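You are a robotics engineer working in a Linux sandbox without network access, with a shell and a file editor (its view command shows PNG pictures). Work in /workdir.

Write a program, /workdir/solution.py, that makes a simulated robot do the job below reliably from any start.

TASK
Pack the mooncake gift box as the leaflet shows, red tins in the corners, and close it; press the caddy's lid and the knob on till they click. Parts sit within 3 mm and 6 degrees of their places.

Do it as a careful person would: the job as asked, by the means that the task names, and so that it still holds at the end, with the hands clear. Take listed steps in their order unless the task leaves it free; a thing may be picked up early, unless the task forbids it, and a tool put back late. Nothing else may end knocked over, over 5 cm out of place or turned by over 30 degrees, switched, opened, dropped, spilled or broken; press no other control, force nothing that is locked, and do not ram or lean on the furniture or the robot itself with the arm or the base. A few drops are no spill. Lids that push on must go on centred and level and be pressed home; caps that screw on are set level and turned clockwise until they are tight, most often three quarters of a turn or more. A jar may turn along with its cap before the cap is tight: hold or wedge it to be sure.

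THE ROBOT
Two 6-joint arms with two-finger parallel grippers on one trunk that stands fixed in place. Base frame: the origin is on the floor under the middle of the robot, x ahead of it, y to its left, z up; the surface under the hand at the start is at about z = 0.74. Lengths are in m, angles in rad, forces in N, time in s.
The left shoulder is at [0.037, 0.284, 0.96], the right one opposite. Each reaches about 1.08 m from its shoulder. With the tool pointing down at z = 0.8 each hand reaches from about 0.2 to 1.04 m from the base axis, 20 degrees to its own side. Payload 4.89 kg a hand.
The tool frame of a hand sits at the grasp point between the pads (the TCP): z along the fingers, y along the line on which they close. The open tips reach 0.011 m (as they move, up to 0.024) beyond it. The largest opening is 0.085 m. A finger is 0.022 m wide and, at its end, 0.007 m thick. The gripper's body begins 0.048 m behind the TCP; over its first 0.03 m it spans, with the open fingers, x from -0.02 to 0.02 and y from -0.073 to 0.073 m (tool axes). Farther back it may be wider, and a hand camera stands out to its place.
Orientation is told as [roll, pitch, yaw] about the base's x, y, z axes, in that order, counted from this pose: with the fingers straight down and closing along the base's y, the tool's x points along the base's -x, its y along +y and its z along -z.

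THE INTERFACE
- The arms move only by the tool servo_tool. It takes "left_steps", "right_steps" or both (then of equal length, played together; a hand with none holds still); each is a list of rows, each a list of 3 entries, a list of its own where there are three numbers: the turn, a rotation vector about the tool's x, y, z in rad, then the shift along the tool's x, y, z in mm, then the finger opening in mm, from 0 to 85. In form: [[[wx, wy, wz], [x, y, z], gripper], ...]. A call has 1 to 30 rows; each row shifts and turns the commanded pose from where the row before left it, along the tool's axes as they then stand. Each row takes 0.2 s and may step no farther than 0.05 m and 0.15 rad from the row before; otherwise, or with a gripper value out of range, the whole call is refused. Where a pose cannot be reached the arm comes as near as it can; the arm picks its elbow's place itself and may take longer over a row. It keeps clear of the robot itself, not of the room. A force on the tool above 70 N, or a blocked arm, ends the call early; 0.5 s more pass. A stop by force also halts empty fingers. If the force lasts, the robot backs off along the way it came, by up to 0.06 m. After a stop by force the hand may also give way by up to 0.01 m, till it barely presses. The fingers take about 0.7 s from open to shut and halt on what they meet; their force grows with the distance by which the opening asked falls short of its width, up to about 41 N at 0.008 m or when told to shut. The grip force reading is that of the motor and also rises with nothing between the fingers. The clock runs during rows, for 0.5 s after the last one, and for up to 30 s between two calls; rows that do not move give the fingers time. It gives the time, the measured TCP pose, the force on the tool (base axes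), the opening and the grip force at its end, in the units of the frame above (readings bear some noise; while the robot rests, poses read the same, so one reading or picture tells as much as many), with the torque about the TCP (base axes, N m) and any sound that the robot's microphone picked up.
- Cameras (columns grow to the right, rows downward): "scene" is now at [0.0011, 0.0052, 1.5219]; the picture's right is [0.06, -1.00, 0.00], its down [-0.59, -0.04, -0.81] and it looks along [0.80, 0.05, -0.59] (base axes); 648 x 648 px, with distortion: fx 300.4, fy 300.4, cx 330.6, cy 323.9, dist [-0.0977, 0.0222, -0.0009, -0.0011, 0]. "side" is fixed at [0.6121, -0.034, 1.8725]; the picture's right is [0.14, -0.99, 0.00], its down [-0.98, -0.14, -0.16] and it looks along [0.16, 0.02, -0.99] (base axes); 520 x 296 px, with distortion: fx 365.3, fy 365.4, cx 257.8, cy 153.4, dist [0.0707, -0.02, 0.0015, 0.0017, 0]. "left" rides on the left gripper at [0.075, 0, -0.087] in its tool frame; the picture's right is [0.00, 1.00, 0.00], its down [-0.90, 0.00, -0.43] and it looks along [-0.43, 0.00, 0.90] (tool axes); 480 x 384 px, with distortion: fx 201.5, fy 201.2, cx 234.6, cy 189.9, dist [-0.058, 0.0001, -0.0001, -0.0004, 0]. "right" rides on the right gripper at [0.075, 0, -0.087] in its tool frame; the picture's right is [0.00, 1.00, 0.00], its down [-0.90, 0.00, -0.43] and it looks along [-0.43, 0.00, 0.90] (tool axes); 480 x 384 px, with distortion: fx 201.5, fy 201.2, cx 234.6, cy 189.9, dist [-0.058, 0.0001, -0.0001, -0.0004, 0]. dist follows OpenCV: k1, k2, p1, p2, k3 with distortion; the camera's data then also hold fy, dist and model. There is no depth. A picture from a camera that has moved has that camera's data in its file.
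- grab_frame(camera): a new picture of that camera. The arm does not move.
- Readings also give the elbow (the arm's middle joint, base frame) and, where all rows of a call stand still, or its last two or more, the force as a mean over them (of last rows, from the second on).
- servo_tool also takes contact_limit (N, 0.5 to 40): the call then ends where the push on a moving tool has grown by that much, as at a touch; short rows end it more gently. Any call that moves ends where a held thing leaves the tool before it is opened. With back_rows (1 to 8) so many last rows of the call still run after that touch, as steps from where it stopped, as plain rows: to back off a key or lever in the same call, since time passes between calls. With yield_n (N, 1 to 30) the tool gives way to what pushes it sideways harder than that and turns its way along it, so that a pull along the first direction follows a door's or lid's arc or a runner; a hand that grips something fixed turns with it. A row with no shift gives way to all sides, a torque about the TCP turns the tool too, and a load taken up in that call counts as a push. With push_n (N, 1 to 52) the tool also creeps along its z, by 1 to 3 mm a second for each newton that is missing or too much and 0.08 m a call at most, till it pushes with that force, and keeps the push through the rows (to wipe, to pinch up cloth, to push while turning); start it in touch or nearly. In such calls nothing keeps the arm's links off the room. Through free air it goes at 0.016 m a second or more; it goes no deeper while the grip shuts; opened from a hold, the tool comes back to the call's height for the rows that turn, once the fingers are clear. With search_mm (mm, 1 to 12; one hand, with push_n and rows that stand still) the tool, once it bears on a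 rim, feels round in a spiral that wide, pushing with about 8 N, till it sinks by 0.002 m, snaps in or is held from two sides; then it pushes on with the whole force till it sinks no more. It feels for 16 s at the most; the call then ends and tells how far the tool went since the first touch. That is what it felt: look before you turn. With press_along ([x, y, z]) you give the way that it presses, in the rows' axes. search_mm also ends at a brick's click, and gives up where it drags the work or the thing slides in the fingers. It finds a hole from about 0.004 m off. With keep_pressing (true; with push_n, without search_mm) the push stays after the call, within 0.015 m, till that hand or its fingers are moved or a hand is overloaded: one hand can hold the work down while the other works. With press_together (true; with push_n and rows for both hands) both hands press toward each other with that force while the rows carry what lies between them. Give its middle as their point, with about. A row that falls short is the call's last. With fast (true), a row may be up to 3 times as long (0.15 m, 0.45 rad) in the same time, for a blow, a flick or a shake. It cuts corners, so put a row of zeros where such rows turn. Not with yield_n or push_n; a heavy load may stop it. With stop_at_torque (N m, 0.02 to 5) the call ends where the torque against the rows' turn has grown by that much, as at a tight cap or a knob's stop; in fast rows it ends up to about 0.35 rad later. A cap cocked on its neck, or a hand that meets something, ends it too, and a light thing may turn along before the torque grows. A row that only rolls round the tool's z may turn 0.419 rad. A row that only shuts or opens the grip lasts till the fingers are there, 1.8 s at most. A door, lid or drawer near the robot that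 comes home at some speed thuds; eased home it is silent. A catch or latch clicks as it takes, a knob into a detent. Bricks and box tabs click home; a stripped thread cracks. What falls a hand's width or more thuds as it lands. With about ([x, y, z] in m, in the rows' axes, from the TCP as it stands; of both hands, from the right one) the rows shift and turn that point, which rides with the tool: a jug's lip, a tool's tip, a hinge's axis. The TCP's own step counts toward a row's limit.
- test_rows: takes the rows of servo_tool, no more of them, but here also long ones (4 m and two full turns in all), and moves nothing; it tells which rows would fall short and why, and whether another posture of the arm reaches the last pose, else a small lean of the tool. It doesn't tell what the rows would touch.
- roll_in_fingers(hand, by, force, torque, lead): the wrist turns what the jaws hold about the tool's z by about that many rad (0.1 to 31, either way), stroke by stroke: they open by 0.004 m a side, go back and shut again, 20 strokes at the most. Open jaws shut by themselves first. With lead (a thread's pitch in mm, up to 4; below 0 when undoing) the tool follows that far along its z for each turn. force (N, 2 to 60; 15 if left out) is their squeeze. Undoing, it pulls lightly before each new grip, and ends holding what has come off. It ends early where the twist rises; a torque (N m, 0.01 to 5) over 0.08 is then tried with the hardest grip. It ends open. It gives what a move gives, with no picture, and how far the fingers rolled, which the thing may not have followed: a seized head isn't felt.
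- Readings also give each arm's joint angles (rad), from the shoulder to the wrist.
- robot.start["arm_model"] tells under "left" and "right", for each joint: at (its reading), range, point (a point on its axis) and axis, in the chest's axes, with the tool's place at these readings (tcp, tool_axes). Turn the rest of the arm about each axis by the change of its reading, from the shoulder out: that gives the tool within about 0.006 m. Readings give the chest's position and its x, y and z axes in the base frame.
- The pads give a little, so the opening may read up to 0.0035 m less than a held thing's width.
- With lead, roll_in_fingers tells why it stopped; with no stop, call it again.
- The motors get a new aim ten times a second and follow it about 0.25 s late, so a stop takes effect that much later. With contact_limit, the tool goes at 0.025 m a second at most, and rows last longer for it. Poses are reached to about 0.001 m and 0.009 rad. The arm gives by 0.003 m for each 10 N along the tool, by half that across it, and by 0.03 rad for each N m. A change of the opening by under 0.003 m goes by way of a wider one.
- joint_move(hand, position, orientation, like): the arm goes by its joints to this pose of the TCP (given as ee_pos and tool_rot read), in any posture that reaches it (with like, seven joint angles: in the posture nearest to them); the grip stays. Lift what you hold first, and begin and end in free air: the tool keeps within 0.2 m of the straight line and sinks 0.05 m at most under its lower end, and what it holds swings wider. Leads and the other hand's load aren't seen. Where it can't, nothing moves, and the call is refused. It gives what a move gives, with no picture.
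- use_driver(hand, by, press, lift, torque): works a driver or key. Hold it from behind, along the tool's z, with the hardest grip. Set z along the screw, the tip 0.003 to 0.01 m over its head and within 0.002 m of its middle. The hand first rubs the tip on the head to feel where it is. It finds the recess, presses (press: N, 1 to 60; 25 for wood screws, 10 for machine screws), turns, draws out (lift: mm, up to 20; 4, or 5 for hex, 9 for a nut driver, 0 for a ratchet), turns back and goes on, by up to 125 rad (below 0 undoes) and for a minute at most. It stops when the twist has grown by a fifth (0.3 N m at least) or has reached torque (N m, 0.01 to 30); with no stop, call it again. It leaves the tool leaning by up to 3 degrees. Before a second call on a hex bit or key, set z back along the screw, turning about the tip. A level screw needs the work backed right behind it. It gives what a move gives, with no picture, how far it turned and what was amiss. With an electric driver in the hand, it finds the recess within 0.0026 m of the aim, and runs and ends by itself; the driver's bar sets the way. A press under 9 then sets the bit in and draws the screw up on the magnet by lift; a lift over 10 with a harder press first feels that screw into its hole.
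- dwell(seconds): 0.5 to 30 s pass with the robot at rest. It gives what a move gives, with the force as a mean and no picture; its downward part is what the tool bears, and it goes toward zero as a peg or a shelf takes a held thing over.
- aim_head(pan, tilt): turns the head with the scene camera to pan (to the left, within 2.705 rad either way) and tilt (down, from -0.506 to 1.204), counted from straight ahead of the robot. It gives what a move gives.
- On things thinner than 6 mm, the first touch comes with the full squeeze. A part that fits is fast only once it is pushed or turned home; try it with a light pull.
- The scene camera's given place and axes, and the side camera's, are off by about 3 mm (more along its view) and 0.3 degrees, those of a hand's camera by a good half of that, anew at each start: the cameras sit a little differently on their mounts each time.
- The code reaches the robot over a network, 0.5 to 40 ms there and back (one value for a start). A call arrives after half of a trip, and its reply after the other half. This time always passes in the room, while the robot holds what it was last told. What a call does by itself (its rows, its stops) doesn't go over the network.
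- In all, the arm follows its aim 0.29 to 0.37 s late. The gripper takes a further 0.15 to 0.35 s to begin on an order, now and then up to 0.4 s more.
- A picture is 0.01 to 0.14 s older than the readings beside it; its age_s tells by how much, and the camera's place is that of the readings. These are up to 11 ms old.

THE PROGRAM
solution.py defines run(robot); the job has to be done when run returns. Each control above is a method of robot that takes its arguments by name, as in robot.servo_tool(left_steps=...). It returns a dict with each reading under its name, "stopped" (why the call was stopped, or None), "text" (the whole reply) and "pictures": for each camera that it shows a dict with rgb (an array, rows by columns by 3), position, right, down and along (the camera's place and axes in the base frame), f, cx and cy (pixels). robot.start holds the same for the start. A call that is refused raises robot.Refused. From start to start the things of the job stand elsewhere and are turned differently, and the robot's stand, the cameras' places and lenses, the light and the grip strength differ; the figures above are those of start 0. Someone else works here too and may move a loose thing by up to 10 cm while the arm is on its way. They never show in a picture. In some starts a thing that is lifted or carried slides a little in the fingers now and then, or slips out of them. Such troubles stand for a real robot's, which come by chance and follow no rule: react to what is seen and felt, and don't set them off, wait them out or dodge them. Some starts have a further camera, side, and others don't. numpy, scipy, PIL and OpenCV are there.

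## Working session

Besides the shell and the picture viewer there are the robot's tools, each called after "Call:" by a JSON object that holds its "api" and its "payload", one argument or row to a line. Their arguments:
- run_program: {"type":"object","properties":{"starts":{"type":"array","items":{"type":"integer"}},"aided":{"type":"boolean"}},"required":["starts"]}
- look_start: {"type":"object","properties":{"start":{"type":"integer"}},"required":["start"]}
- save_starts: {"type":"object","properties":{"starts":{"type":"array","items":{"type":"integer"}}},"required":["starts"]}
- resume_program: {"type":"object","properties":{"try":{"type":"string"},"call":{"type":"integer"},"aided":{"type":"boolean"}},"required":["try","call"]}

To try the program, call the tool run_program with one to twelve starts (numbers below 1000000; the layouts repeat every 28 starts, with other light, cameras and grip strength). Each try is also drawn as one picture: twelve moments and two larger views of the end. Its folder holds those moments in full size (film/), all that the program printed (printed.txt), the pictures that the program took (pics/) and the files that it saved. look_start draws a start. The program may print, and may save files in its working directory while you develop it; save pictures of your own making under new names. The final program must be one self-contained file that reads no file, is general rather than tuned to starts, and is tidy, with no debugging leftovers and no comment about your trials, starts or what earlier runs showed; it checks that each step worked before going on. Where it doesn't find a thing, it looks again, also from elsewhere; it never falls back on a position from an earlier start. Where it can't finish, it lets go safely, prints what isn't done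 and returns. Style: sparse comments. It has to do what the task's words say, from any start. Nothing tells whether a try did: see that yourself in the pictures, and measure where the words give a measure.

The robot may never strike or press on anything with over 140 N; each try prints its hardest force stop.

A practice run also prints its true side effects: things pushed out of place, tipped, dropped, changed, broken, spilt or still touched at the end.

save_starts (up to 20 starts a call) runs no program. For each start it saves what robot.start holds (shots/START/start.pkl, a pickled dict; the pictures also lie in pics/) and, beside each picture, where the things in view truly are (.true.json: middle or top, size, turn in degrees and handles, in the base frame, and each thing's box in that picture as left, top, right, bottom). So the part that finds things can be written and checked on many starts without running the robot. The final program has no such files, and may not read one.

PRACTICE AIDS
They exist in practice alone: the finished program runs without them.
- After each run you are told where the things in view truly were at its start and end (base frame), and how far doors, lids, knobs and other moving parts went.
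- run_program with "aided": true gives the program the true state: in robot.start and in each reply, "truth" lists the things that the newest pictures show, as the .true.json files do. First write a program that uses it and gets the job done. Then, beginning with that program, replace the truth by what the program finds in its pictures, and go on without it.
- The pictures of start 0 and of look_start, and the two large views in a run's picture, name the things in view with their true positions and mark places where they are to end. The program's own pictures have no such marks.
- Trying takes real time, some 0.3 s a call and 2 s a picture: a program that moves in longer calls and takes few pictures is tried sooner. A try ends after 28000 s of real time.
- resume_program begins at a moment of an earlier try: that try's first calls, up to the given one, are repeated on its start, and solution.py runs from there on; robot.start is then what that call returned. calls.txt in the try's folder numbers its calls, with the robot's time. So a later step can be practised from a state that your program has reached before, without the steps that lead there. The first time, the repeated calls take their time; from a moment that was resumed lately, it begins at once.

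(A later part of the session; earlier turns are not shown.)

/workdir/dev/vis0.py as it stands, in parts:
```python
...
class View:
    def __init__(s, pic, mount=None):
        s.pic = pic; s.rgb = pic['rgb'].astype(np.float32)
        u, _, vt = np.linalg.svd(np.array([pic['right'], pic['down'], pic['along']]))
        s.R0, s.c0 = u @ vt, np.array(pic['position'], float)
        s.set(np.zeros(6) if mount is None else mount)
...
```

```bash
mkdir -p /workdir/src; cd /workdir; cat > src/a_head.py <<'EOF'
"""Packs the mooncake gift box: dividers, red tins, blue tins, tea caddy, lid."""
import itertools
from collections import namedtuple

import cv2
import numpy as np
from scipy.ndimage import gaussian_filter1d
from scipy.spatial.transform import Rotation

X, Y, Z = np.eye(3)
DOWN = np.diag([-1.0, 1.0, -1.0])
TABLE = 0.74
LENS = np.array([0.075, 0.0, -0.0865])
LENS_AXES = np.array([[0.0, 1.0, 0.0], [-0.9023, 0.0, -0.4311], [-0.4311, 0.0, 0.9023]])

# Sizes of the parts; heights count from each part's foot.
BOX_RIM, BOX_FLOOR, PITCH = 0.037, 0.004, 0.057
CARD = np.array([0.089, 0.001, 0.028])
RACK_FLOOR = 0.005
TIN = [(0.025, 0.0), (0.025, 0.043), (0.024, 0.044)]
CAP = [(0.025, 0.0), (0.025, 0.0108), (0.0238, 0.012)]
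CADDY = [(0.0245, 0.0), (0.0245, 0.030)]
KNOB = [(0.011, 0.008), (0.011, 0.020)]
LID_HALF, LID_TOP, LID_DISC = 0.096, 0.0525, 0.033


def turn(vector):
    return Rotation.from_rotvec(vector).as_matrix()


def rotvec(matrix):
    return Rotation.from_matrix(matrix).as_rotvec()


def heading(angle):
    return np.array([np.cos(angle), np.sin(angle), 0.0])


def wrap(angle, period=2 * np.pi):
    return (angle + period / 2) % period - period / 2


def apart(a, b):
    return float(np.hypot(*(a[:2] - b[:2])))


class Pose(namedtuple("Pose", "p R")):
    @staticmethod
    def flat(p, yaw=0.0):
        return Pose(np.array(p, float), turn(yaw * Z))

    @staticmethod
    def tool(p, yaw=0.0, tilt=0.0, roll=0.0):
        return Pose(np.array(p, float), Rotation.from_euler("xyz", [roll, -tilt, yaw]).as_matrix() @ DOWN)

    @property
    def yaw(self):
        return float(np.arctan2(self.R[1, 0], self.R[0, 0]))

    @property
    def lean(self):
        return float(np.arccos(np.clip(self.R[2, 2], -1, 1)))

    @property
    def angles(self):
        roll, pitch, yaw = Rotation.from_matrix(self.R @ DOWN).as_euler("xyz")
        return np.array([yaw, -pitch, roll])

    def __matmul__(self, other):
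        return Pose(self.at(other.p), self.R @ other.R)

    def at(self, local):
        return np.asarray(local) @ self.R.T + self.p

    def local(self, point):
        return (point - self.p) @ self.R

    def inverse(self):
        return Pose(-self.p @ self.R, self.R.T)

    def shifted(self, by):
        return Pose(self.p + by, self.R)

    def moved(self, twist):
        return Pose(self.p + twist[:3], turn(twist[3:]) @ self.R)


def tip_length(opening):
    """How far the fingertips reach beyond the TCP."""
    return 0.0242 - 0.05715 + np.sqrt(0.05715 ** 2 - (opening / 2 - 0.006) ** 2)
EOF
cat > src/b_vision.py <<'EOF'


# ---------------------------------------------------------------- pictures

MIXES = {"red": (1, -2, 1), "blue": (0, -1, 1), "green": (-1, 1, 0), "gold": (0, 1, -1), "light": (0, 1, 0)}


def sample(image, uv):
    grid = uv.reshape(-1, uv.shape[-2], 2).astype(np.float32)
    return cv2.remap(image, grid, None, cv2.INTER_CUBIC, borderMode=cv2.BORDER_REPLICATE).reshape(uv.shape[:-1])


def grey_of(pictures):
    """Colour cast of a camera, taken from the grey table."""
    rgb = np.concatenate([picture["rgb"][:200:4, ::4].reshape(-1, 3) for picture in pictures]).astype(float)
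    level = rgb.mean(1)
    bright = (level > 0.6 * np.percentile(level, 80)) & (rgb.max(1) < 250)
    grey = np.median(rgb[bright] / level[bright, None], axis=0)
    return grey / grey.mean()


class View:
    """A hand camera's picture with its geometry and colour maps."""

    def __init__(self, picture, opening, grey, mount=np.zeros(6)):
        self.picture = picture
        u, _, vt = np.linalg.svd(np.array([picture["right"], picture["down"], picture["along"]], float))
        self.given = Pose(np.array(picture["position"], float), (u @ vt).T)
        axes = Rotation.from_matrix(self.given.R @ LENS_AXES).as_matrix()
        self.tool = Pose(self.given.p - axes @ LENS, axes)
        self.set_mount(mount)
        rgb = (picture["rgb"] / grey).astype(np.float32)
        self.rgb = rgb / max(float(np.percentile(rgb[:220].max(2), 60)), 20.0)
        self.maps = {name: self.rgb @ np.array(mix, np.float32) for name, mix in MIXES.items()}
        self.free = self.beside_gripper(opening)

    def set_mount(self, mount):
        self.eye = self.given @ Pose(mount[:3], turn(mount[3:]))

    def beside_gripper(self, opening):
        free = np.ones(self.rgb.shape[:2], np.uint8)
        tip, half = tip_length(opening), opening / 2
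        sections = [(0.013, half - 0.0015, half + 0.0095, tip + 0.002), (0.013, half - 0.0015, half + 0.016, tip - 0.034),
                    (0.021, half - 0.004, half + 0.027, tip - 0.040), (0.022, 0.0, 0.076, -0.046),
                    (0.024, 0.0, 0.076, -0.07)]
        for side, pair in itertools.product((1, -1), zip(sections, sections[1:])):
            corners = [(x, side * y, z) for w, y0, y1, z in pair for x in (-w, w) for y in (y0, y1)]
            hull = cv2.convexHull(self.project(self.tool.at(corners)).round().astype(np.int32))
            cv2.fillConvexPoly(free, hull, 0)
        free[315:] = 0
        free[:3] = free[:, :3] = free[:, -3:] = 0
        return free

    def project(self, points):
        d = self.eye.local(points)
        depth = np.maximum(d[..., 2], 1e-3)
        x, y = np.clip(d[..., 0] / depth, -1.8, 1.8), np.clip(d[..., 1] / depth, -1.5, 1.5)
        k1, k2, p1, p2, k3 = self.picture["dist"]
        r2 = x * x + y * y
        k = 1 + r2 * (k1 + r2 * (k2 + r2 * k3))
        u = x * k + 2 * p1 * x * y + p2 * (r2 + 2 * x * x)
        v = y * k + 2 * p2 * x * y + p1 * (r2 + 2 * y * y)
        return np.stack([self.picture["f"] * u + self.picture["cx"], self.picture["fy"] * v + self.picture["cy"]], -1)

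    def on_level(self, uv, z):
        p = self.picture
        matrix = np.array([[p["f"], 0, p["cx"]], [0, p["fy"], p["cy"]], [0, 0, 1.0]])
        xy = cv2.undistortPoints(np.array(uv, float).reshape(-1, 1, 2), matrix, np.array(p["dist"], float))[:, 0]
        rays = np.c_[xy, np.ones(len(xy))] @ self.eye.R.T
        return self.eye.p + rays * ((z - self.eye.p[2]) / np.minimum(rays[:, 2], -1e-3))[:, None]

    def sees(self, points):
        height, width = self.free.shape
        uv = self.project(points).round().astype(int)
        return self.free[np.clip(uv[..., 1], 0, height - 1), np.clip(uv[..., 0], 0, width - 1)] > 0

    def pixel(self, points):
        """Metres per pixel at these points."""
        return self.eye.local(points)[..., 2] / self.picture["f"]

    def mask(self, colour):
        r, g, b = cv2.split(cv2.GaussianBlur(self.rgb, (0, 0), 0.7))
        if colour == "red":
            found = np.minimum(r - g, r - 2 * g + b) > 0.16 * r + 0.02
        elif colour == "blue":
            found = np.minimum(b - r, 1.5 * (b - g)) > 0.18 * b + 0.02
        elif colour == "green":
            found = (g - r > 0.18 * g + 0.02) & (g - b > 0.04 * g)
        else:
            found = (g - b > 0.38 * g + 0.02) & (r > 0.9 * g) & (g > 0.55 * r)
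        return (found & (self.free > 0)).astype(np.uint8)

    def share(self, colour, points):
        """Share of the visible points that show this colour."""
        uv = self.project(points[self.sees(points)]).round().astype(int)
        return float(self.mask(colour)[uv[:, 1], uv[:, 0]].mean()) if len(uv) else np.nan

    def edges(self, colour, points, along, inward, reach):
        """Finds the colour's edge near each point: pixels, normals, offsets along them, and which were found."""
        uv = self.project(points)
        tangent = self.project(points + 1e-4 * along) - uv
        tangent /= np.linalg.norm(tangent, axis=1, keepdims=True) + 1e-12
        normal = tangent[:, ::-1] * [-1, 1]
        normal *= np.sign(np.sum((self.project(points + 1e-4 * inward) - uv) * normal, 1))[:, None]
        steps = np.arange(-reach - 2, reach + 2.01, 0.25)
        line = uv[:, None] + steps[:, None] * normal[:, None]
        profile = sum(sample(self.maps[colour], line + side * tangent[:, None]) for side in (-0.8, 0, 0.8)) / 3
        slope = 4 * gaussian_filter1d(profile, 2.0, axis=1, order=1)
        before, here, after = slope[:, 7:-9], slope[:, 8:-8], slope[:, 9:-7]
        peaks = np.where((here >= before) & (here > after), here, 0)
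        best = np.arange(len(uv)), np.argmax(peaks * np.exp(-0.5 * (steps[8:-8] / reach) ** 2), 1)
        bend = np.minimum(before[best] - 2 * here[best] + after[best], -1e-9)
        offset = steps[8:-8][best[1]] + 0.125 * np.clip((before[best] - after[best]) / bend, -2, 2)
        return uv, normal, offset, peaks[best] > 0.025


# ---------------------------------------------------------------- outlines
# An outline gives, for an eye in the part's frame, its edges as (colour, points, along, inward).

def circle(radius, z, count=40):
    angles = (np.arange(count) + 0.5) * 2 * np.pi / count
    out = np.c_[np.cos(angles), np.sin(angles), np.zeros(count)]
    return radius * out + z * Z, np.cross(Z, out), out


def lathe(colour, profile, eye, cut_top=False):
    """Silhouette of a convex turned body; with cut_top its colour ends at the top rim's near side."""
    normals = [(0, -1)] + [(z1 - z0, r0 - r1) for (r0, z0), (r1, z1) in zip(profile, profile[1:])] + [(0, 1)]
    middle = (profile[0][1] + profile[-1][1]) / 2 * Z
    parts = []
    for k, (radius, z) in enumerate(profile):
        points, along, out = circle(radius, z)
        below, above = (np.sum((eye - points) * (a * out + b * Z), 1) > 0 for a, b in normals[k:k + 2])
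        if cut_top and k == len(profile) - 1:
            parts.append((points[below], along[below], np.tile(-Z, (below.sum(), 1))))
        else:
            keep = below != above
            parts.append((points[keep], along[keep], middle - points[keep]))
    distance = np.hypot(*eye[:2])
    for (r0, z0), (r1, z1) in zip(profile, profile[1:]):
        if r0 == r1 and distance > 1.2 * r0:
            slant = distance / np.linalg.norm(eye - middle)
            count = max(1, int((z1 - z0) * slant / r0 * 6))
            for side in (1, -1):
                out = heading(np.arctan2(eye[1], eye[0]) + side * np.arccos(r0 / distance))
                points = r0 * out + np.outer(z0 + (z1 - z0) * (np.arange(count) + 0.5) / count, Z)
                parts.append((points, np.tile(Z, (count, 1)), np.tile(-out, (count, 1))))
    return (colour, *map(np.vstack, zip(*parts)))


def block(colour, half, eye, spacing):
    """Silhouette of a block that stands on the origin."""
    middle, parts = half[2] * Z, []
    for k, a, b in itertools.product(range(3), (1, -1), (1, -1)):
        along, first, second = np.roll(np.eye(3), -k, axis=0)
        centre = middle + half * (a * first + b * second)
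        if ((eye - centre) @ (a * first) > 0) != ((eye - centre) @ (b * second) > 0):
            count = max(3, int(2 * half[k] / spacing))
            points = centre + np.outer(np.linspace(-1, 1, count) * max(half[k] - 0.004, 0), along)
            parts.append((points, np.tile(along, (count, 1)), middle - points))
    return (colour, *map(np.vstack, zip(*parts)))


def square(half, z, places):
    out = np.repeat([X, Y, -X, -Y], len(places), axis=0)
    along = np.cross(Z, out)
    return half * out + np.tile(places, 4)[:, None] * along + z * Z, along, out


def box_outline(eye):
    places = np.r_[np.linspace(-0.083, -0.036, 8), np.linspace(-0.021, 0.021, 7), np.linspace(0.036, 0.083, 8)]
    liner, along, out = square(0.09, 0.0365, places)
    wall, flange = square(0.092, 0.0362, places)[0], square(0.1, 0.0, places)[0]
    behind, facing = out @ eye < 0.088, out @ eye > 0.115
    return [("red", liner, along, out), ("red", wall[behind], along[behind], -out[behind]),
            ("gold", flange[facing], along[facing], -out[facing])]


def lid_outline(eye):
    points, along, out = circle(LID_DISC, LID_TOP)
    return [("red", points, along, out), block("red", np.array([LID_HALF, LID_HALF, LID_TOP / 2]), eye, 0.008)]


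def caddy_outline(eye):
    return [lathe("green", CADDY, eye, cut_top=True)]


OUTLINES = {
    "box": box_outline,
    "lid": lid_outline,
    "caddy": caddy_outline,
    "card": lambda eye: [block("gold", CARD * [1, 1, 0.5], eye, 0.006)],
    "red": lambda eye: [lathe("red", TIN, eye)],
    "blue": lambda eye: [lathe("blue", TIN, eye)],
    "cap": lambda eye: [lathe("green", CAP, eye)],
    "knob": lambda eye: [lathe("gold", KNOB, eye)],
}
SLIDE = np.eye(6)[[0, 1]]
SLIDE_TURN = np.eye(6)[[0, 1, 5]]
ANY_WAY = np.eye(6)

Fit = namedtuple("Fit", "pose support seen")


def measure(view, outline, pose, reach):
    """Edge offsets of an outline in one view, and the share of the outline that is in sight."""
    found, total = [], 0
    for colour, points, along, inward in outline(pose.local(view.eye.p)):
        total += len(points)
        points = pose.at(points)
        keep = view.sees(points)
        if keep.any():
            found.append((points[keep], *view.edges(colour, points[keep], along[keep] @ pose.R.T,
                                                    inward[keep] @ pose.R.T, reach)))
    if not found:
        return None
    found = [np.concatenate(column) for column in zip(*found)]
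    return (*found, len(found[0]) / total)


def robust_solve(jacobian, offset, scale, stiffness):
    step, weight = np.zeros(jacobian.shape[1]), 1 / (1 + (offset / (3 * scale)) ** 2)
    for _ in range(6):
        step = np.linalg.solve(jacobian.T * weight @ jacobian + np.diag(stiffness), jacobian.T * weight @ offset)
        weight = 1 / (1 + ((offset - jacobian @ step) / scale) ** 2) ** 2
    return step


def fit(views, outline, pose, ways, reaches=(7, 4, 2.5, 2)):
    """Moves a pose in the given ways (twists) till its outline lies on the edges in the views."""
    support = seen = 0.0
    for reach in reaches:
        rows, offsets, hits, shares = [], [], [], []
        for view in views:
            found = measure(view, outline, pose, reach)
            if found:
                points, uv, normal, offset, hit, share = found
                shifts = [way[:3] + np.cross(way[3:], points - pose.p) for way in ways]
                rows.append(np.stack([np.sum((view.project(points + 1e-5 * s) - uv) * normal, 1) / 1e-5
                                      for s in shifts], 1))
                offsets.append(offset), hits.append(hit), shares.append(share)
        if not rows or np.concatenate(hits).sum() < 8:
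            return Fit(pose, 0.0, 0.0)
        jacobian, offset, hit = np.vstack(rows), np.concatenate(offsets), np.concatenate(hits)
        stiffness = [2e3 if not way[3:].any() else 3.0 for way in ways]
        step = robust_solve(jacobian[hit], offset[hit], max(0.9, reach / 2.5), stiffness)
        pose = pose.moved(step @ ways)
        support, seen = float(np.mean(hit & (abs(offset - jacobian @ step) < 1.0))), max(shares)
    return Fit(pose, support, seen)
EOF
cat > dev/lib.py <<'EOF'
import sys, pickle, glob, os, json
import numpy as np
np.set_printoptions(suppress=True, linewidth=200, precision=4)
_src = ''.join(open(f).read() for f in sorted(glob.glob('/workdir/src/*.py')))
exec(compile(_src, 'sol', 'exec'))
def load(path, mount=np.zeros(6), grey=None):
    d = pickle.load(open(path,'rb')); cam = list(d['pictures'])[0]; pic = d['pictures'][cam]
    v = View(pic, d.get(cam+'_width', 0.085), grey_of([pic]) if grey is None else grey, mount); v.d = d; v.cam = cam
    return v
def draw(v, items, scale=2, crop=None, free=False):
    im = v.picture['rgb'][..., ::-1].copy()
    if free: im[v.free == 0] = im[v.free == 0]//2 + np.array([60,0,60],np.uint8)
    im = cv2.resize(im, None, fx=scale, fy=scale, interpolation=cv2.INTER_CUBIC)
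    for outline, pose in items:
        if isinstance(outline, str): outline = OUTLINES[outline]
        for colour, P, T, I in outline(pose.local(v.eye.p)):
            if len(P):
                for u in v.project(pose.at(P)):
                    cv2.circle(im, tuple(np.round(((u+0.5)*scale-0.5)*8).astype(int)), 8, (255,255,0), -1, cv2.LINE_AA, 3)
    if crop: im = im[int(crop[1]*scale):int(crop[3]*scale), int(crop[0]*scale):int(crop[2]*scale)]
    return im
def sheet(ims, cols, out='/workdir/pics/m.png'):
    H = max(i.shape[0] for i in ims); W = max(i.shape[1] for i in ims)
    ims = [cv2.copyMakeBorder(i,0,H-i.shape[0],0,W-i.shape[1],cv2.BORDER_CONSTANT) for i in ims]
    while len(ims) % cols: ims.append(np.zeros_like(ims[0]))
    cv2.imwrite(out, np.vstack([np.hstack(ims[i:i+cols]) for i in range(0,len(ims),cols)]))
def around(v, p, r):
    u = v.project(np.array(p)); return (max(0,int(u[0]-r)), max(0,int(u[1]-r)), int(u[0]+r), int(u[1]+r))
EOF
cat > dev/dims.py <<'EOF'
from lib import *
q=np.load('q0.npy'); mL=q[9:15]*[1,1,1,-1,-1,-1]; mR=q[15:21]*[1,1,1,-1,-1,-1]
g=grey_of([load(f'../runs/003_start3/a{i}.pkl').picture for i in (5,7,8)]); gr=grey_of([load(f'../runs/003_start3/a{i}.pkl').picture for i in (9,11)]); print(g,gr)
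L=lambda n,r='003':load(f'../runs/{r}_start3/{n}.pkl',mL,g); Rr=lambda n,r='003':load(f'../runs/{r}_start3/{n}.pkl',mR,gr)
ims=[]
def go(kind,views,p,yaw=0,ways=SLIDE,r=45):
    f=fit(views,OUTLINES[kind],Pose.flat(p,yaw),ways); print(kind,f.pose.p,f.pose.yaw,f.support,f.seen)
    for v in views:
        ff=fit([v],OUTLINES[kind],f.pose,ways); print('   ',(ff.pose.p-f.pose.p)*1000,ff.support)
        ims.append(draw(v,[(kind,f.pose)],180/r,around(v,f.pose.p+[0,0,0.015],r)))
go('cap',[L('a8'),L('b8','005')],[0.694,0.287,0.74],r=60)
go('knob',[L('a8'),L('b7','005')],[0.71,0.218,0.74],r=36)
go('caddy',[Rr('a11'),Rr('b9','005')],[0.814,-0.009,0.74],r=60)
go('red',[Rr('a11'),Rr('b9','005')],[0.917,-0.029,0.74],r=45)
go('lid',[L('a7')],[0.886,0.485,0.74],np.radians(150),SLIDE_TURN,r=170)
go('card',[Rr('d6','006'),Rr('b10','005')],[0.653,-0.148,0.745],np.radians(-91),SLIDE_TURN,r=170)
ims.append(draw(L('a5'),[],0.75,free=True))
sheet(ims,4)
EOF
cd dev; python3 dims.py
```

```text
[0.9929 1.0359 0.9712] [0.9722 1.0372 0.9906]
cap [0.6938 0.2878 0.74  ] 0.0 0.5697674418604651 1.0
    [1.1729 0.3034 0.    ] 0.5714285714285714
    [-0.1865  0.2096  0.    ] 0.6363636363636364
knob [0.7105 0.2207 0.74  ] 0.0 0.6666666666666666 1.0
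    [-0.2763 -0.0412  0.    ] 0.8181818181818182
    [ 1.3678 -0.2578  0.    ] 0.5961538461538461
caddy [ 0.8155 -0.0091  0.74  ] 0.0 0.6710526315789473 1.0
    [-1.7705  0.4563  0.    ] 0.75
    [0.0892 0.1037 0.    ] 0.9090909090909091
red [ 0.9194 -0.0287  0.74  ] 0.0 0.5 1.0
    [-0.0143 -0.0693  0.    ] 0.7619047619047619
    [-6.1294  1.1359  0.    ] 0.46551724137931033
lid [0.8854 0.4858 0.74  ] 2.6159498705267143 0.6721311475409836 0.8970588235294118
    [ 0.003 -0.     0.   ] 0.6721311475409836
card [ 0.6529 -0.1475  0.745 ] -1.5873995279903572 0.7226277372262774 1.0
    [ 0.1385 -0.8656  0.    ] 1.0
    [-0.9557  0.4843  0.    ] 0.6944444444444444
```

View /workdir/pics/m.png

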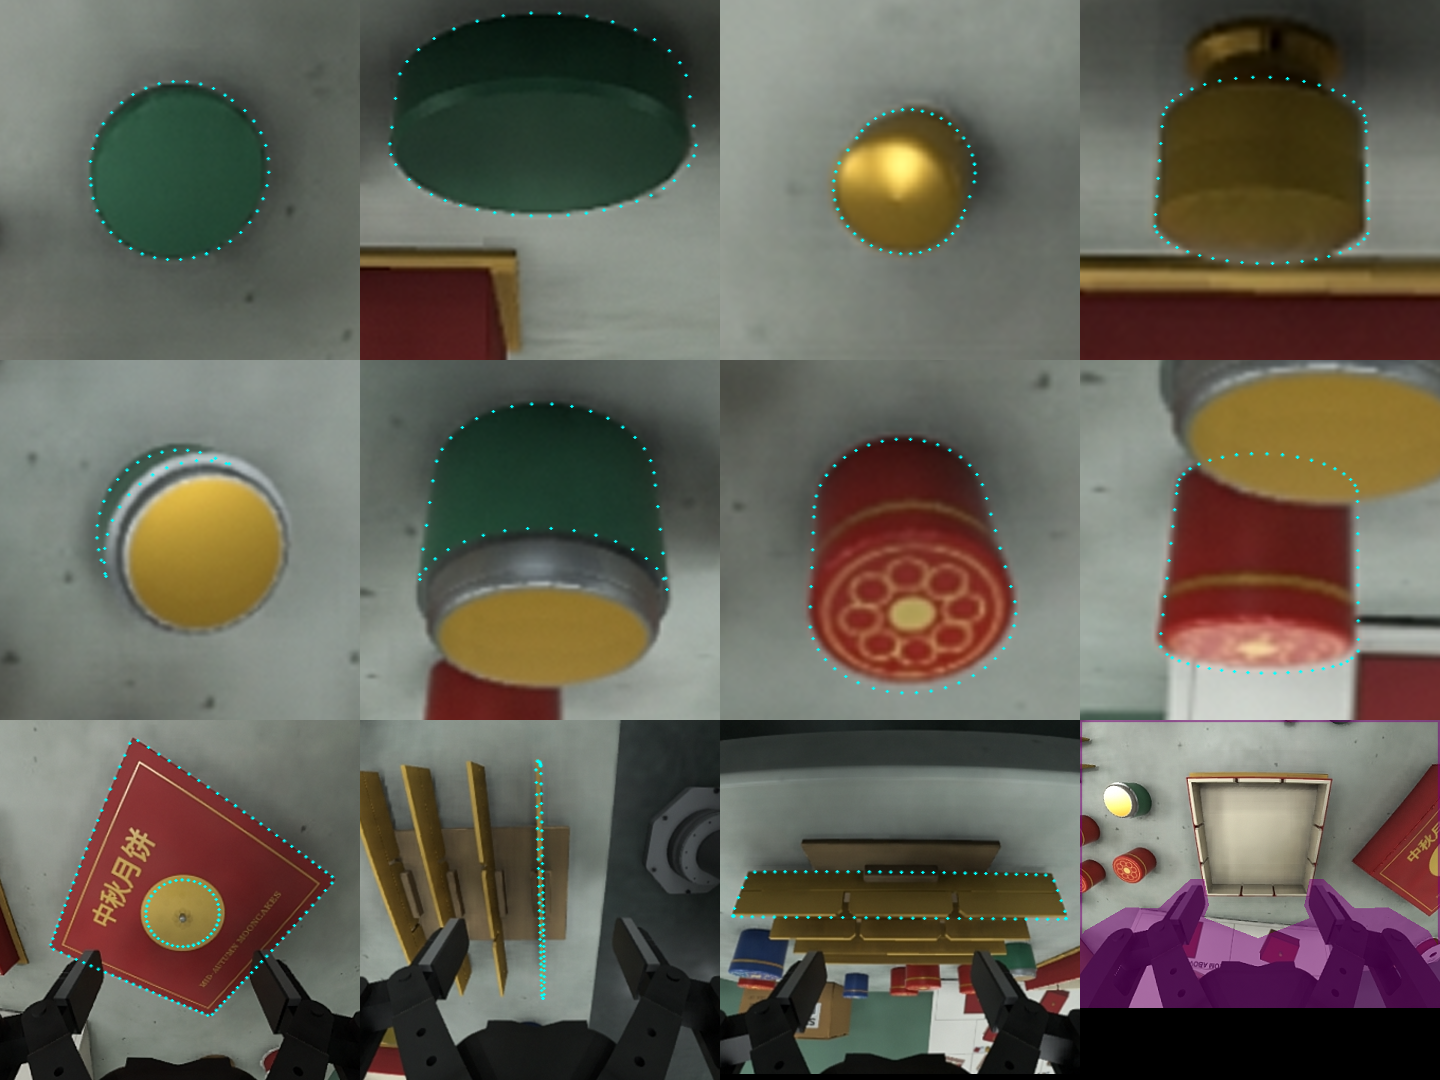

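```bash
cd /workdir && ls -R | head -80 && cat src/a_head.py src/b_vision.py
```

```text
.:
dev
pics
runs
shots
solution.py
src
start0

./dev:
ba0.py
base.py
dims.py
ex1.py
ex2.py
ex3.py
ex4.py
lib.py
mont.py
ortho.py
q0.npy
vis0.py

./pics:
m.png
m2.png
m_scene.png

./runs:
001_start0
003_start3
004_start3
005_start3
006_start3
007_start0
007_start1
007_start2
007_start36
007_start39
007_start4
007_start40
007_start41
007_start5
007_start6
007_start7
007_start9

./runs/001_start0:
pics

./runs/001_start0/pics:
000_left.json
000_left.png
000_right.json
000_right.png
000_scene.json
000_scene.png
000_side.json
000_side.png

./runs/003_start3:
a1.pkl
a10.pkl
a11.pkl
a2.pkl
a3.pkl
a4.pkl
a5.pkl
a6.pkl
a7.pkl
a8.pkl
a9.pkl
calls.txt
film
film.png
pics
printed.txt
solution.py

./runs/003_start3/film:
"""Packs the mooncake gift box: dividers, red tins, blue tins, tea caddy, lid."""
import itertools
from collections import namedtuple

import cv2
import numpy as np
from scipy.ndimage import gaussian_filter1d
from scipy.spatial.transform import Rotation

X, Y, Z = np.eye(3)
DOWN = np.diag([-1.0, 1.0, -1.0])
TABLE = 0.74
LENS = np.array([0.075, 0.0, -0.0865])
LENS_AXES = np.array([[0.0, 1.0, 0.0], [-0.9023, 0.0, -0.4311], [-0.4311, 0.0, 0.9023]])

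# Sizes of the parts; heights count from each part's foot.
BOX_RIM, BOX_FLOOR, PITCH = 0.037, 0.004, 0.057
CARD = np.array([0.089, 0.001, 0.028])
RACK_FLOOR = 0.005
TIN = [(0.025, 0.0), (0.025, 0.043), (0.024, 0.044)]
CAP = [(0.025, 0.0), (0.025, 0.0108), (0.0238, 0.012)]
CADDY = [(0.0245, 0.0), (0.0245, 0.030)]
KNOB = [(0.011, 0.008), (0.011, 0.020)]
LID_HALF, LID_TOP, LID_DISC = 0.096, 0.0525, 0.033


def turn(vector):
    return Rotation.from_rotvec(vector).as_matrix()


def rotvec(matrix):
    return Rotation.from_matrix(matrix).as_rotvec()


def heading(angle):
    return np.array([np.cos(angle), np.sin(angle), 0.0])


def wrap(angle, period=2 * np.pi):
    return (angle + period / 2) % period - period / 2


def apart(a, b):
    return float(np.hypot(*(a[:2] - b[:2])))


class Pose(namedtuple("Pose", "p R")):
    @staticmethod
    def flat(p, yaw=0.0):
        return Pose(np.array(p, float), turn(yaw * Z))

    @staticmethod
    def tool(p, yaw=0.0, tilt=0.0, roll=0.0):
        return Pose(np.array(p, float), Rotation.from_euler("xyz", [roll, -tilt, yaw]).as_matrix() @ DOWN)

    @property
    def yaw(self):
        return float(np.arctan2(self.R[1, 0], self.R[0, 0]))

    @property
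    def lean(self):
        return float(np.arccos(np.clip(self.R[2, 2], -1, 1)))

    @property
    def angles(self):
        roll, pitch, yaw = Rotation.from_matrix(self.R @ DOWN).as_euler("xyz")
        return np.array([yaw, -pitch, roll])

    def __matmul__(self, other):
        return Pose(self.at(other.p), self.R @ other.R)

    def at(self, local):
        return np.asarray(local) @ self.R.T + self.p

    def local(self, point):
        return (point - self.p) @ self.R

    def inverse(self):
        return Pose(-self.p @ self.R, self.R.T)

    def shifted(self, by):
        return Pose(self.p + by, self.R)

    def moved(self, twist):
        return Pose(self.p + twist[:3], turn(twist[3:]) @ self.R)


def tip_length(opening):
    """How far the fingertips reach beyond the TCP."""
    return 0.0242 - 0.05715 + np.sqrt(0.05715 ** 2 - (opening / 2 - 0.006) ** 2)


# ---------------------------------------------------------------- pictures

MIXES = {"red": (1, -2, 1), "blue": (0, -1, 1), "green": (-1, 1, 0), "gold": (0, 1, -1), "light": (0, 1, 0)}


def sample(image, uv):
    grid = uv.reshape(-1, uv.shape[-2], 2).astype(np.float32)
    return cv2.remap(image, grid, None, cv2.INTER_CUBIC, borderMode=cv2.BORDER_REPLICATE).reshape(uv.shape[:-1])


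def grey_of(pictures):
    """Colour cast of a camera, taken from the grey table."""
    rgb = np.concatenate([picture["rgb"][:200:4, ::4].reshape(-1, 3) for picture in pictures]).astype(float)
    level = rgb.mean(1)
    bright = (level > 0.6 * np.percentile(level, 80)) & (rgb.max(1) < 250)
    grey = np.median(rgb[bright] / level[bright, None], axis=0)
    return grey / grey.mean()


class View:
    """A hand camera's picture with its geometry and colour maps."""

    def __init__(self, picture, opening, grey, mount=np.zeros(6)):
        self.picture = picture
        u, _, vt = np.linalg.svd(np.array([picture["right"], picture["down"], picture["along"]], float))
        self.given = Pose(np.array(picture["position"], float), (u @ vt).T)
        axes = Rotation.from_matrix(self.given.R @ LENS_AXES).as_matrix()
        self.tool = Pose(self.given.p - axes @ LENS, axes)
        self.set_mount(mount)
        rgb = (picture["rgb"] / grey).astype(np.float32)
        self.rgb = rgb / max(float(np.percentile(rgb[:220].max(2), 60)), 20.0)
        self.maps = {name: self.rgb @ np.array(mix, np.float32) for name, mix in MIXES.items()}
        self.free = self.beside_gripper(opening)

    def set_mount(self, mount):
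        self.eye = self.given @ Pose(mount[:3], turn(mount[3:]))

    def beside_gripper(self, opening):
        free = np.ones(self.rgb.shape[:2], np.uint8)
        tip, half = tip_length(opening), opening / 2
        sections = [(0.013, half - 0.0015, half + 0.0095, tip + 0.002), (0.013, half - 0.0015, half + 0.016, tip - 0.034),
                    (0.021, half - 0.004, half + 0.027, tip - 0.040), (0.022, 0.0, 0.076, -0.046),
                    (0.024, 0.0, 0.076, -0.07)]
        for side, pair in itertools.product((1, -1), zip(sections, sections[1:])):
            corners = [(x, side * y, z) for w, y0, y1, z in pair for x in (-w, w) for y in (y0, y1)]
            hull = cv2.convexHull(self.project(self.tool.at(corners)).round().astype(np.int32))
            cv2.fillConvexPoly(free, hull, 0)
        free[315:] = 0
        free[:3] = free[:, :3] = free[:, -3:] = 0
        return free

    def project(self, points):
        d = self.eye.local(points)
        depth = np.maximum(d[..., 2], 1e-3)
        x, y = np.clip(d[..., 0] / depth, -1.8, 1.8), np.clip(d[..., 1] / depth, -1.5, 1.5)
        k1, k2, p1, p2, k3 = self.picture["dist"]
        r2 = x * x + y * y
        k = 1 + r2 * (k1 + r2 * (k2 + r2 * k3))
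        u = x * k + 2 * p1 * x * y + p2 * (r2 + 2 * x * x)
        v = y * k + 2 * p2 * x * y + p1 * (r2 + 2 * y * y)
        return np.stack([self.picture["f"] * u + self.picture["cx"], self.picture["fy"] * v + self.picture["cy"]], -1)

    def on_level(self, uv, z):
        p = self.picture
        matrix = np.array([[p["f"], 0, p["cx"]], [0, p["fy"], p["cy"]], [0, 0, 1.0]])
        xy = cv2.undistortPoints(np.array(uv, float).reshape(-1, 1, 2), matrix, np.array(p["dist"], float))[:, 0]
        rays = np.c_[xy, np.ones(len(xy))] @ self.eye.R.T
        return self.eye.p + rays * ((z - self.eye.p[2]) / np.minimum(rays[:, 2], -1e-3))[:, None]

    def sees(self, points):
        height, width = self.free.shape
        uv = self.project(points).round().astype(int)
        return self.free[np.clip(uv[..., 1], 0, height - 1), np.clip(uv[..., 0], 0, width - 1)] > 0

    def pixel(self, points):
        """Metres per pixel at these points."""
        return self.eye.local(points)[..., 2] / self.picture["f"]

    def mask(self, colour):
        r, g, b = cv2.split(cv2.GaussianBlur(self.rgb, (0, 0), 0.7))
        if colour == "red":
            found = np.minimum(r - g, r - 2 * g + b) > 0.16 * r + 0.02
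        elif colour == "blue":
            found = np.minimum(b - r, 1.5 * (b - g)) > 0.18 * b + 0.02
        elif colour == "green":
            found = (g - r > 0.18 * g + 0.02) & (g - b > 0.04 * g)
        else:
            found = (g - b > 0.38 * g + 0.02) & (r > 0.9 * g) & (g > 0.55 * r)
        return (found & (self.free > 0)).astype(np.uint8)

    def share(self, colour, points):
        """Share of the visible points that show this colour."""
        uv = self.project(points[self.sees(points)]).round().astype(int)
        return float(self.mask(colour)[uv[:, 1], uv[:, 0]].mean()) if len(uv) else np.nan

    def edges(self, colour, points, along, inward, reach):
        """Finds the colour's edge near each point: pixels, normals, offsets along them, and which were found."""
        uv = self.project(points)
        tangent = self.project(points + 1e-4 * along) - uv
        tangent /= np.linalg.norm(tangent, axis=1, keepdims=True) + 1e-12
        normal = tangent[:, ::-1] * [-1, 1]
        normal *= np.sign(np.sum((self.project(points + 1e-4 * inward) - uv) * normal, 1))[:, None]
        steps = np.arange(-reach - 2, reach + 2.01, 0.25)
        line = uv[:, None] + steps[:, None] * normal[:, None]
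        profile = sum(sample(self.maps[colour], line + side * tangent[:, None]) for side in (-0.8, 0, 0.8)) / 3
        slope = 4 * gaussian_filter1d(profile, 2.0, axis=1, order=1)
        before, here, after = slope[:, 7:-9], slope[:, 8:-8], slope[:, 9:-7]
        peaks = np.where((here >= before) & (here > after), here, 0)
        best = np.arange(len(uv)), np.argmax(peaks * np.exp(-0.5 * (steps[8:-8] / reach) ** 2), 1)
        bend = np.minimum(before[best] - 2 * here[best] + after[best], -1e-9)
        offset = steps[8:-8][best[1]] + 0.125 * np.clip((before[best] - after[best]) / bend, -2, 2)
        return uv, normal, offset, peaks[best] > 0.025


# ---------------------------------------------------------------- outlines
# An outline gives, for an eye in the part's frame, its edges as (colour, points, along, inward).

def circle(radius, z, count=40):
    angles = (np.arange(count) + 0.5) * 2 * np.pi / count
    out = np.c_[np.cos(angles), np.sin(angles), np.zeros(count)]
    return radius * out + z * Z, np.cross(Z, out), out


def lathe(colour, profile, eye, cut_top=False):
    """Silhouette of a convex turned body; with cut_top its colour ends at the top rim's near side."""
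    normals = [(0, -1)] + [(z1 - z0, r0 - r1) for (r0, z0), (r1, z1) in zip(profile, profile[1:])] + [(0, 1)]
    middle = (profile[0][1] + profile[-1][1]) / 2 * Z
    parts = []
    for k, (radius, z) in enumerate(profile):
        points, along, out = circle(radius, z)
        below, above = (np.sum((eye - points) * (a * out + b * Z), 1) > 0 for a, b in normals[k:k + 2])
        if cut_top and k == len(profile) - 1:
            parts.append((points[below], along[below], np.tile(-Z, (below.sum(), 1))))
        else:
            keep = below != above
            parts.append((points[keep], along[keep], middle - points[keep]))
    distance = np.hypot(*eye[:2])
    for (r0, z0), (r1, z1) in zip(profile, profile[1:]):
        if r0 == r1 and distance > 1.2 * r0:
            slant = distance / np.linalg.norm(eye - middle)
            count = max(1, int((z1 - z0) * slant / r0 * 6))
            for side in (1, -1):
                out = heading(np.arctan2(eye[1], eye[0]) + side * np.arccos(r0 / distance))
                points = r0 * out + np.outer(z0 + (z1 - z0) * (np.arange(count) + 0.5) / count, Z)
                parts.append((points, np.tile(Z, (count, 1)), np.tile(-out, (count, 1))))
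    return (colour, *map(np.vstack, zip(*parts)))


def block(colour, half, eye, spacing):
    """Silhouette of a block that stands on the origin."""
    middle, parts = half[2] * Z, []
    for k, a, b in itertools.product(range(3), (1, -1), (1, -1)):
        along, first, second = np.roll(np.eye(3), -k, axis=0)
        centre = middle + half * (a * first + b * second)
        if ((eye - centre) @ (a * first) > 0) != ((eye - centre) @ (b * second) > 0):
            count = max(3, int(2 * half[k] / spacing))
            points = centre + np.outer(np.linspace(-1, 1, count) * max(half[k] - 0.004, 0), along)
            parts.append((points, np.tile(along, (count, 1)), middle - points))
    return (colour, *map(np.vstack, zip(*parts)))


def square(half, z, places):
    out = np.repeat([X, Y, -X, -Y], len(places), axis=0)
    along = np.cross(Z, out)
    return half * out + np.tile(places, 4)[:, None] * along + z * Z, along, out


def box_outline(eye):
    places = np.r_[np.linspace(-0.083, -0.036, 8), np.linspace(-0.021, 0.021, 7), np.linspace(0.036, 0.083, 8)]
    liner, along, out = square(0.09, 0.0365, places)
    wall, flange = square(0.092, 0.0362, places)[0], square(0.1, 0.0, places)[0]
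    behind, facing = out @ eye < 0.088, out @ eye > 0.115
    return [("red", liner, along, out), ("red", wall[behind], along[behind], -out[behind]),
            ("gold", flange[facing], along[facing], -out[facing])]


def lid_outline(eye):
    points, along, out = circle(LID_DISC, LID_TOP)
    return [("red", points, along, out), block("red", np.array([LID_HALF, LID_HALF, LID_TOP / 2]), eye, 0.008)]


def caddy_outline(eye):
    return [lathe("green", CADDY, eye, cut_top=True)]


OUTLINES = {
    "box": box_outline,
    "lid": lid_outline,
    "caddy": caddy_outline,
    "card": lambda eye: [block("gold", CARD * [1, 1, 0.5], eye, 0.006)],
    "red": lambda eye: [lathe("red", TIN, eye)],
    "blue": lambda eye: [lathe("blue", TIN, eye)],
    "cap": lambda eye: [lathe("green", CAP, eye)],
    "knob": lambda eye: [lathe("gold", KNOB, eye)],
}
SLIDE = np.eye(6)[[0, 1]]
SLIDE_TURN = np.eye(6)[[0, 1, 5]]
ANY_WAY = np.eye(6)

Fit = namedtuple("Fit", "pose support seen")


def measure(view, outline, pose, reach):
    """Edge offsets of an outline in one view, and the share of the outline that is in sight."""
    found, total = [], 0
    for colour, points, along, inward in outline(pose.local(view.eye.p)):
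        total += len(points)
        points = pose.at(points)
        keep = view.sees(points)
        if keep.any():
            found.append((points[keep], *view.edges(colour, points[keep], along[keep] @ pose.R.T,
                                                    inward[keep] @ pose.R.T, reach)))
    if not found:
        return None
    found = [np.concatenate(column) for column in zip(*found)]
    return (*found, len(found[0]) / total)


def robust_solve(jacobian, offset, scale, stiffness):
    step, weight = np.zeros(jacobian.shape[1]), 1 / (1 + (offset / (3 * scale)) ** 2)
    for _ in range(6):
        step = np.linalg.solve(jacobian.T * weight @ jacobian + np.diag(stiffness), jacobian.T * weight @ offset)
        weight = 1 / (1 + ((offset - jacobian @ step) / scale) ** 2) ** 2
    return step


def fit(views, outline, pose, ways, reaches=(7, 4, 2.5, 2)):
    """Moves a pose in the given ways (twists) till its outline lies on the edges in the views."""
    support = seen = 0.0
    for reach in reaches:
        rows, offsets, hits, shares = [], [], [], []
        for view in views:
            found = measure(view, outline, pose, reach)
            if found:
                points, uv, normal, offset, hit, share = found
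                shifts = [way[:3] + np.cross(way[3:], points - pose.p) for way in ways]
                rows.append(np.stack([np.sum((view.project(points + 1e-5 * s) - uv) * normal, 1) / 1e-5
                                      for s in shifts], 1))
                offsets.append(offset), hits.append(hit), shares.append(share)
        if not rows or np.concatenate(hits).sum() < 8:
            return Fit(pose, 0.0, 0.0)
        jacobian, offset, hit = np.vstack(rows), np.concatenate(offsets), np.concatenate(hits)
        stiffness = [2e3 if not way[3:].any() else 3.0 for way in ways]
        step = robust_solve(jacobian[hit], offset[hit], max(0.9, reach / 2.5), stiffness)
        pose = pose.moved(step @ ways)
        support, seen = float(np.mean(hit & (abs(offset - jacobian @ step) < 1.0))), max(shares)
    return Fit(pose, support, seen)
```

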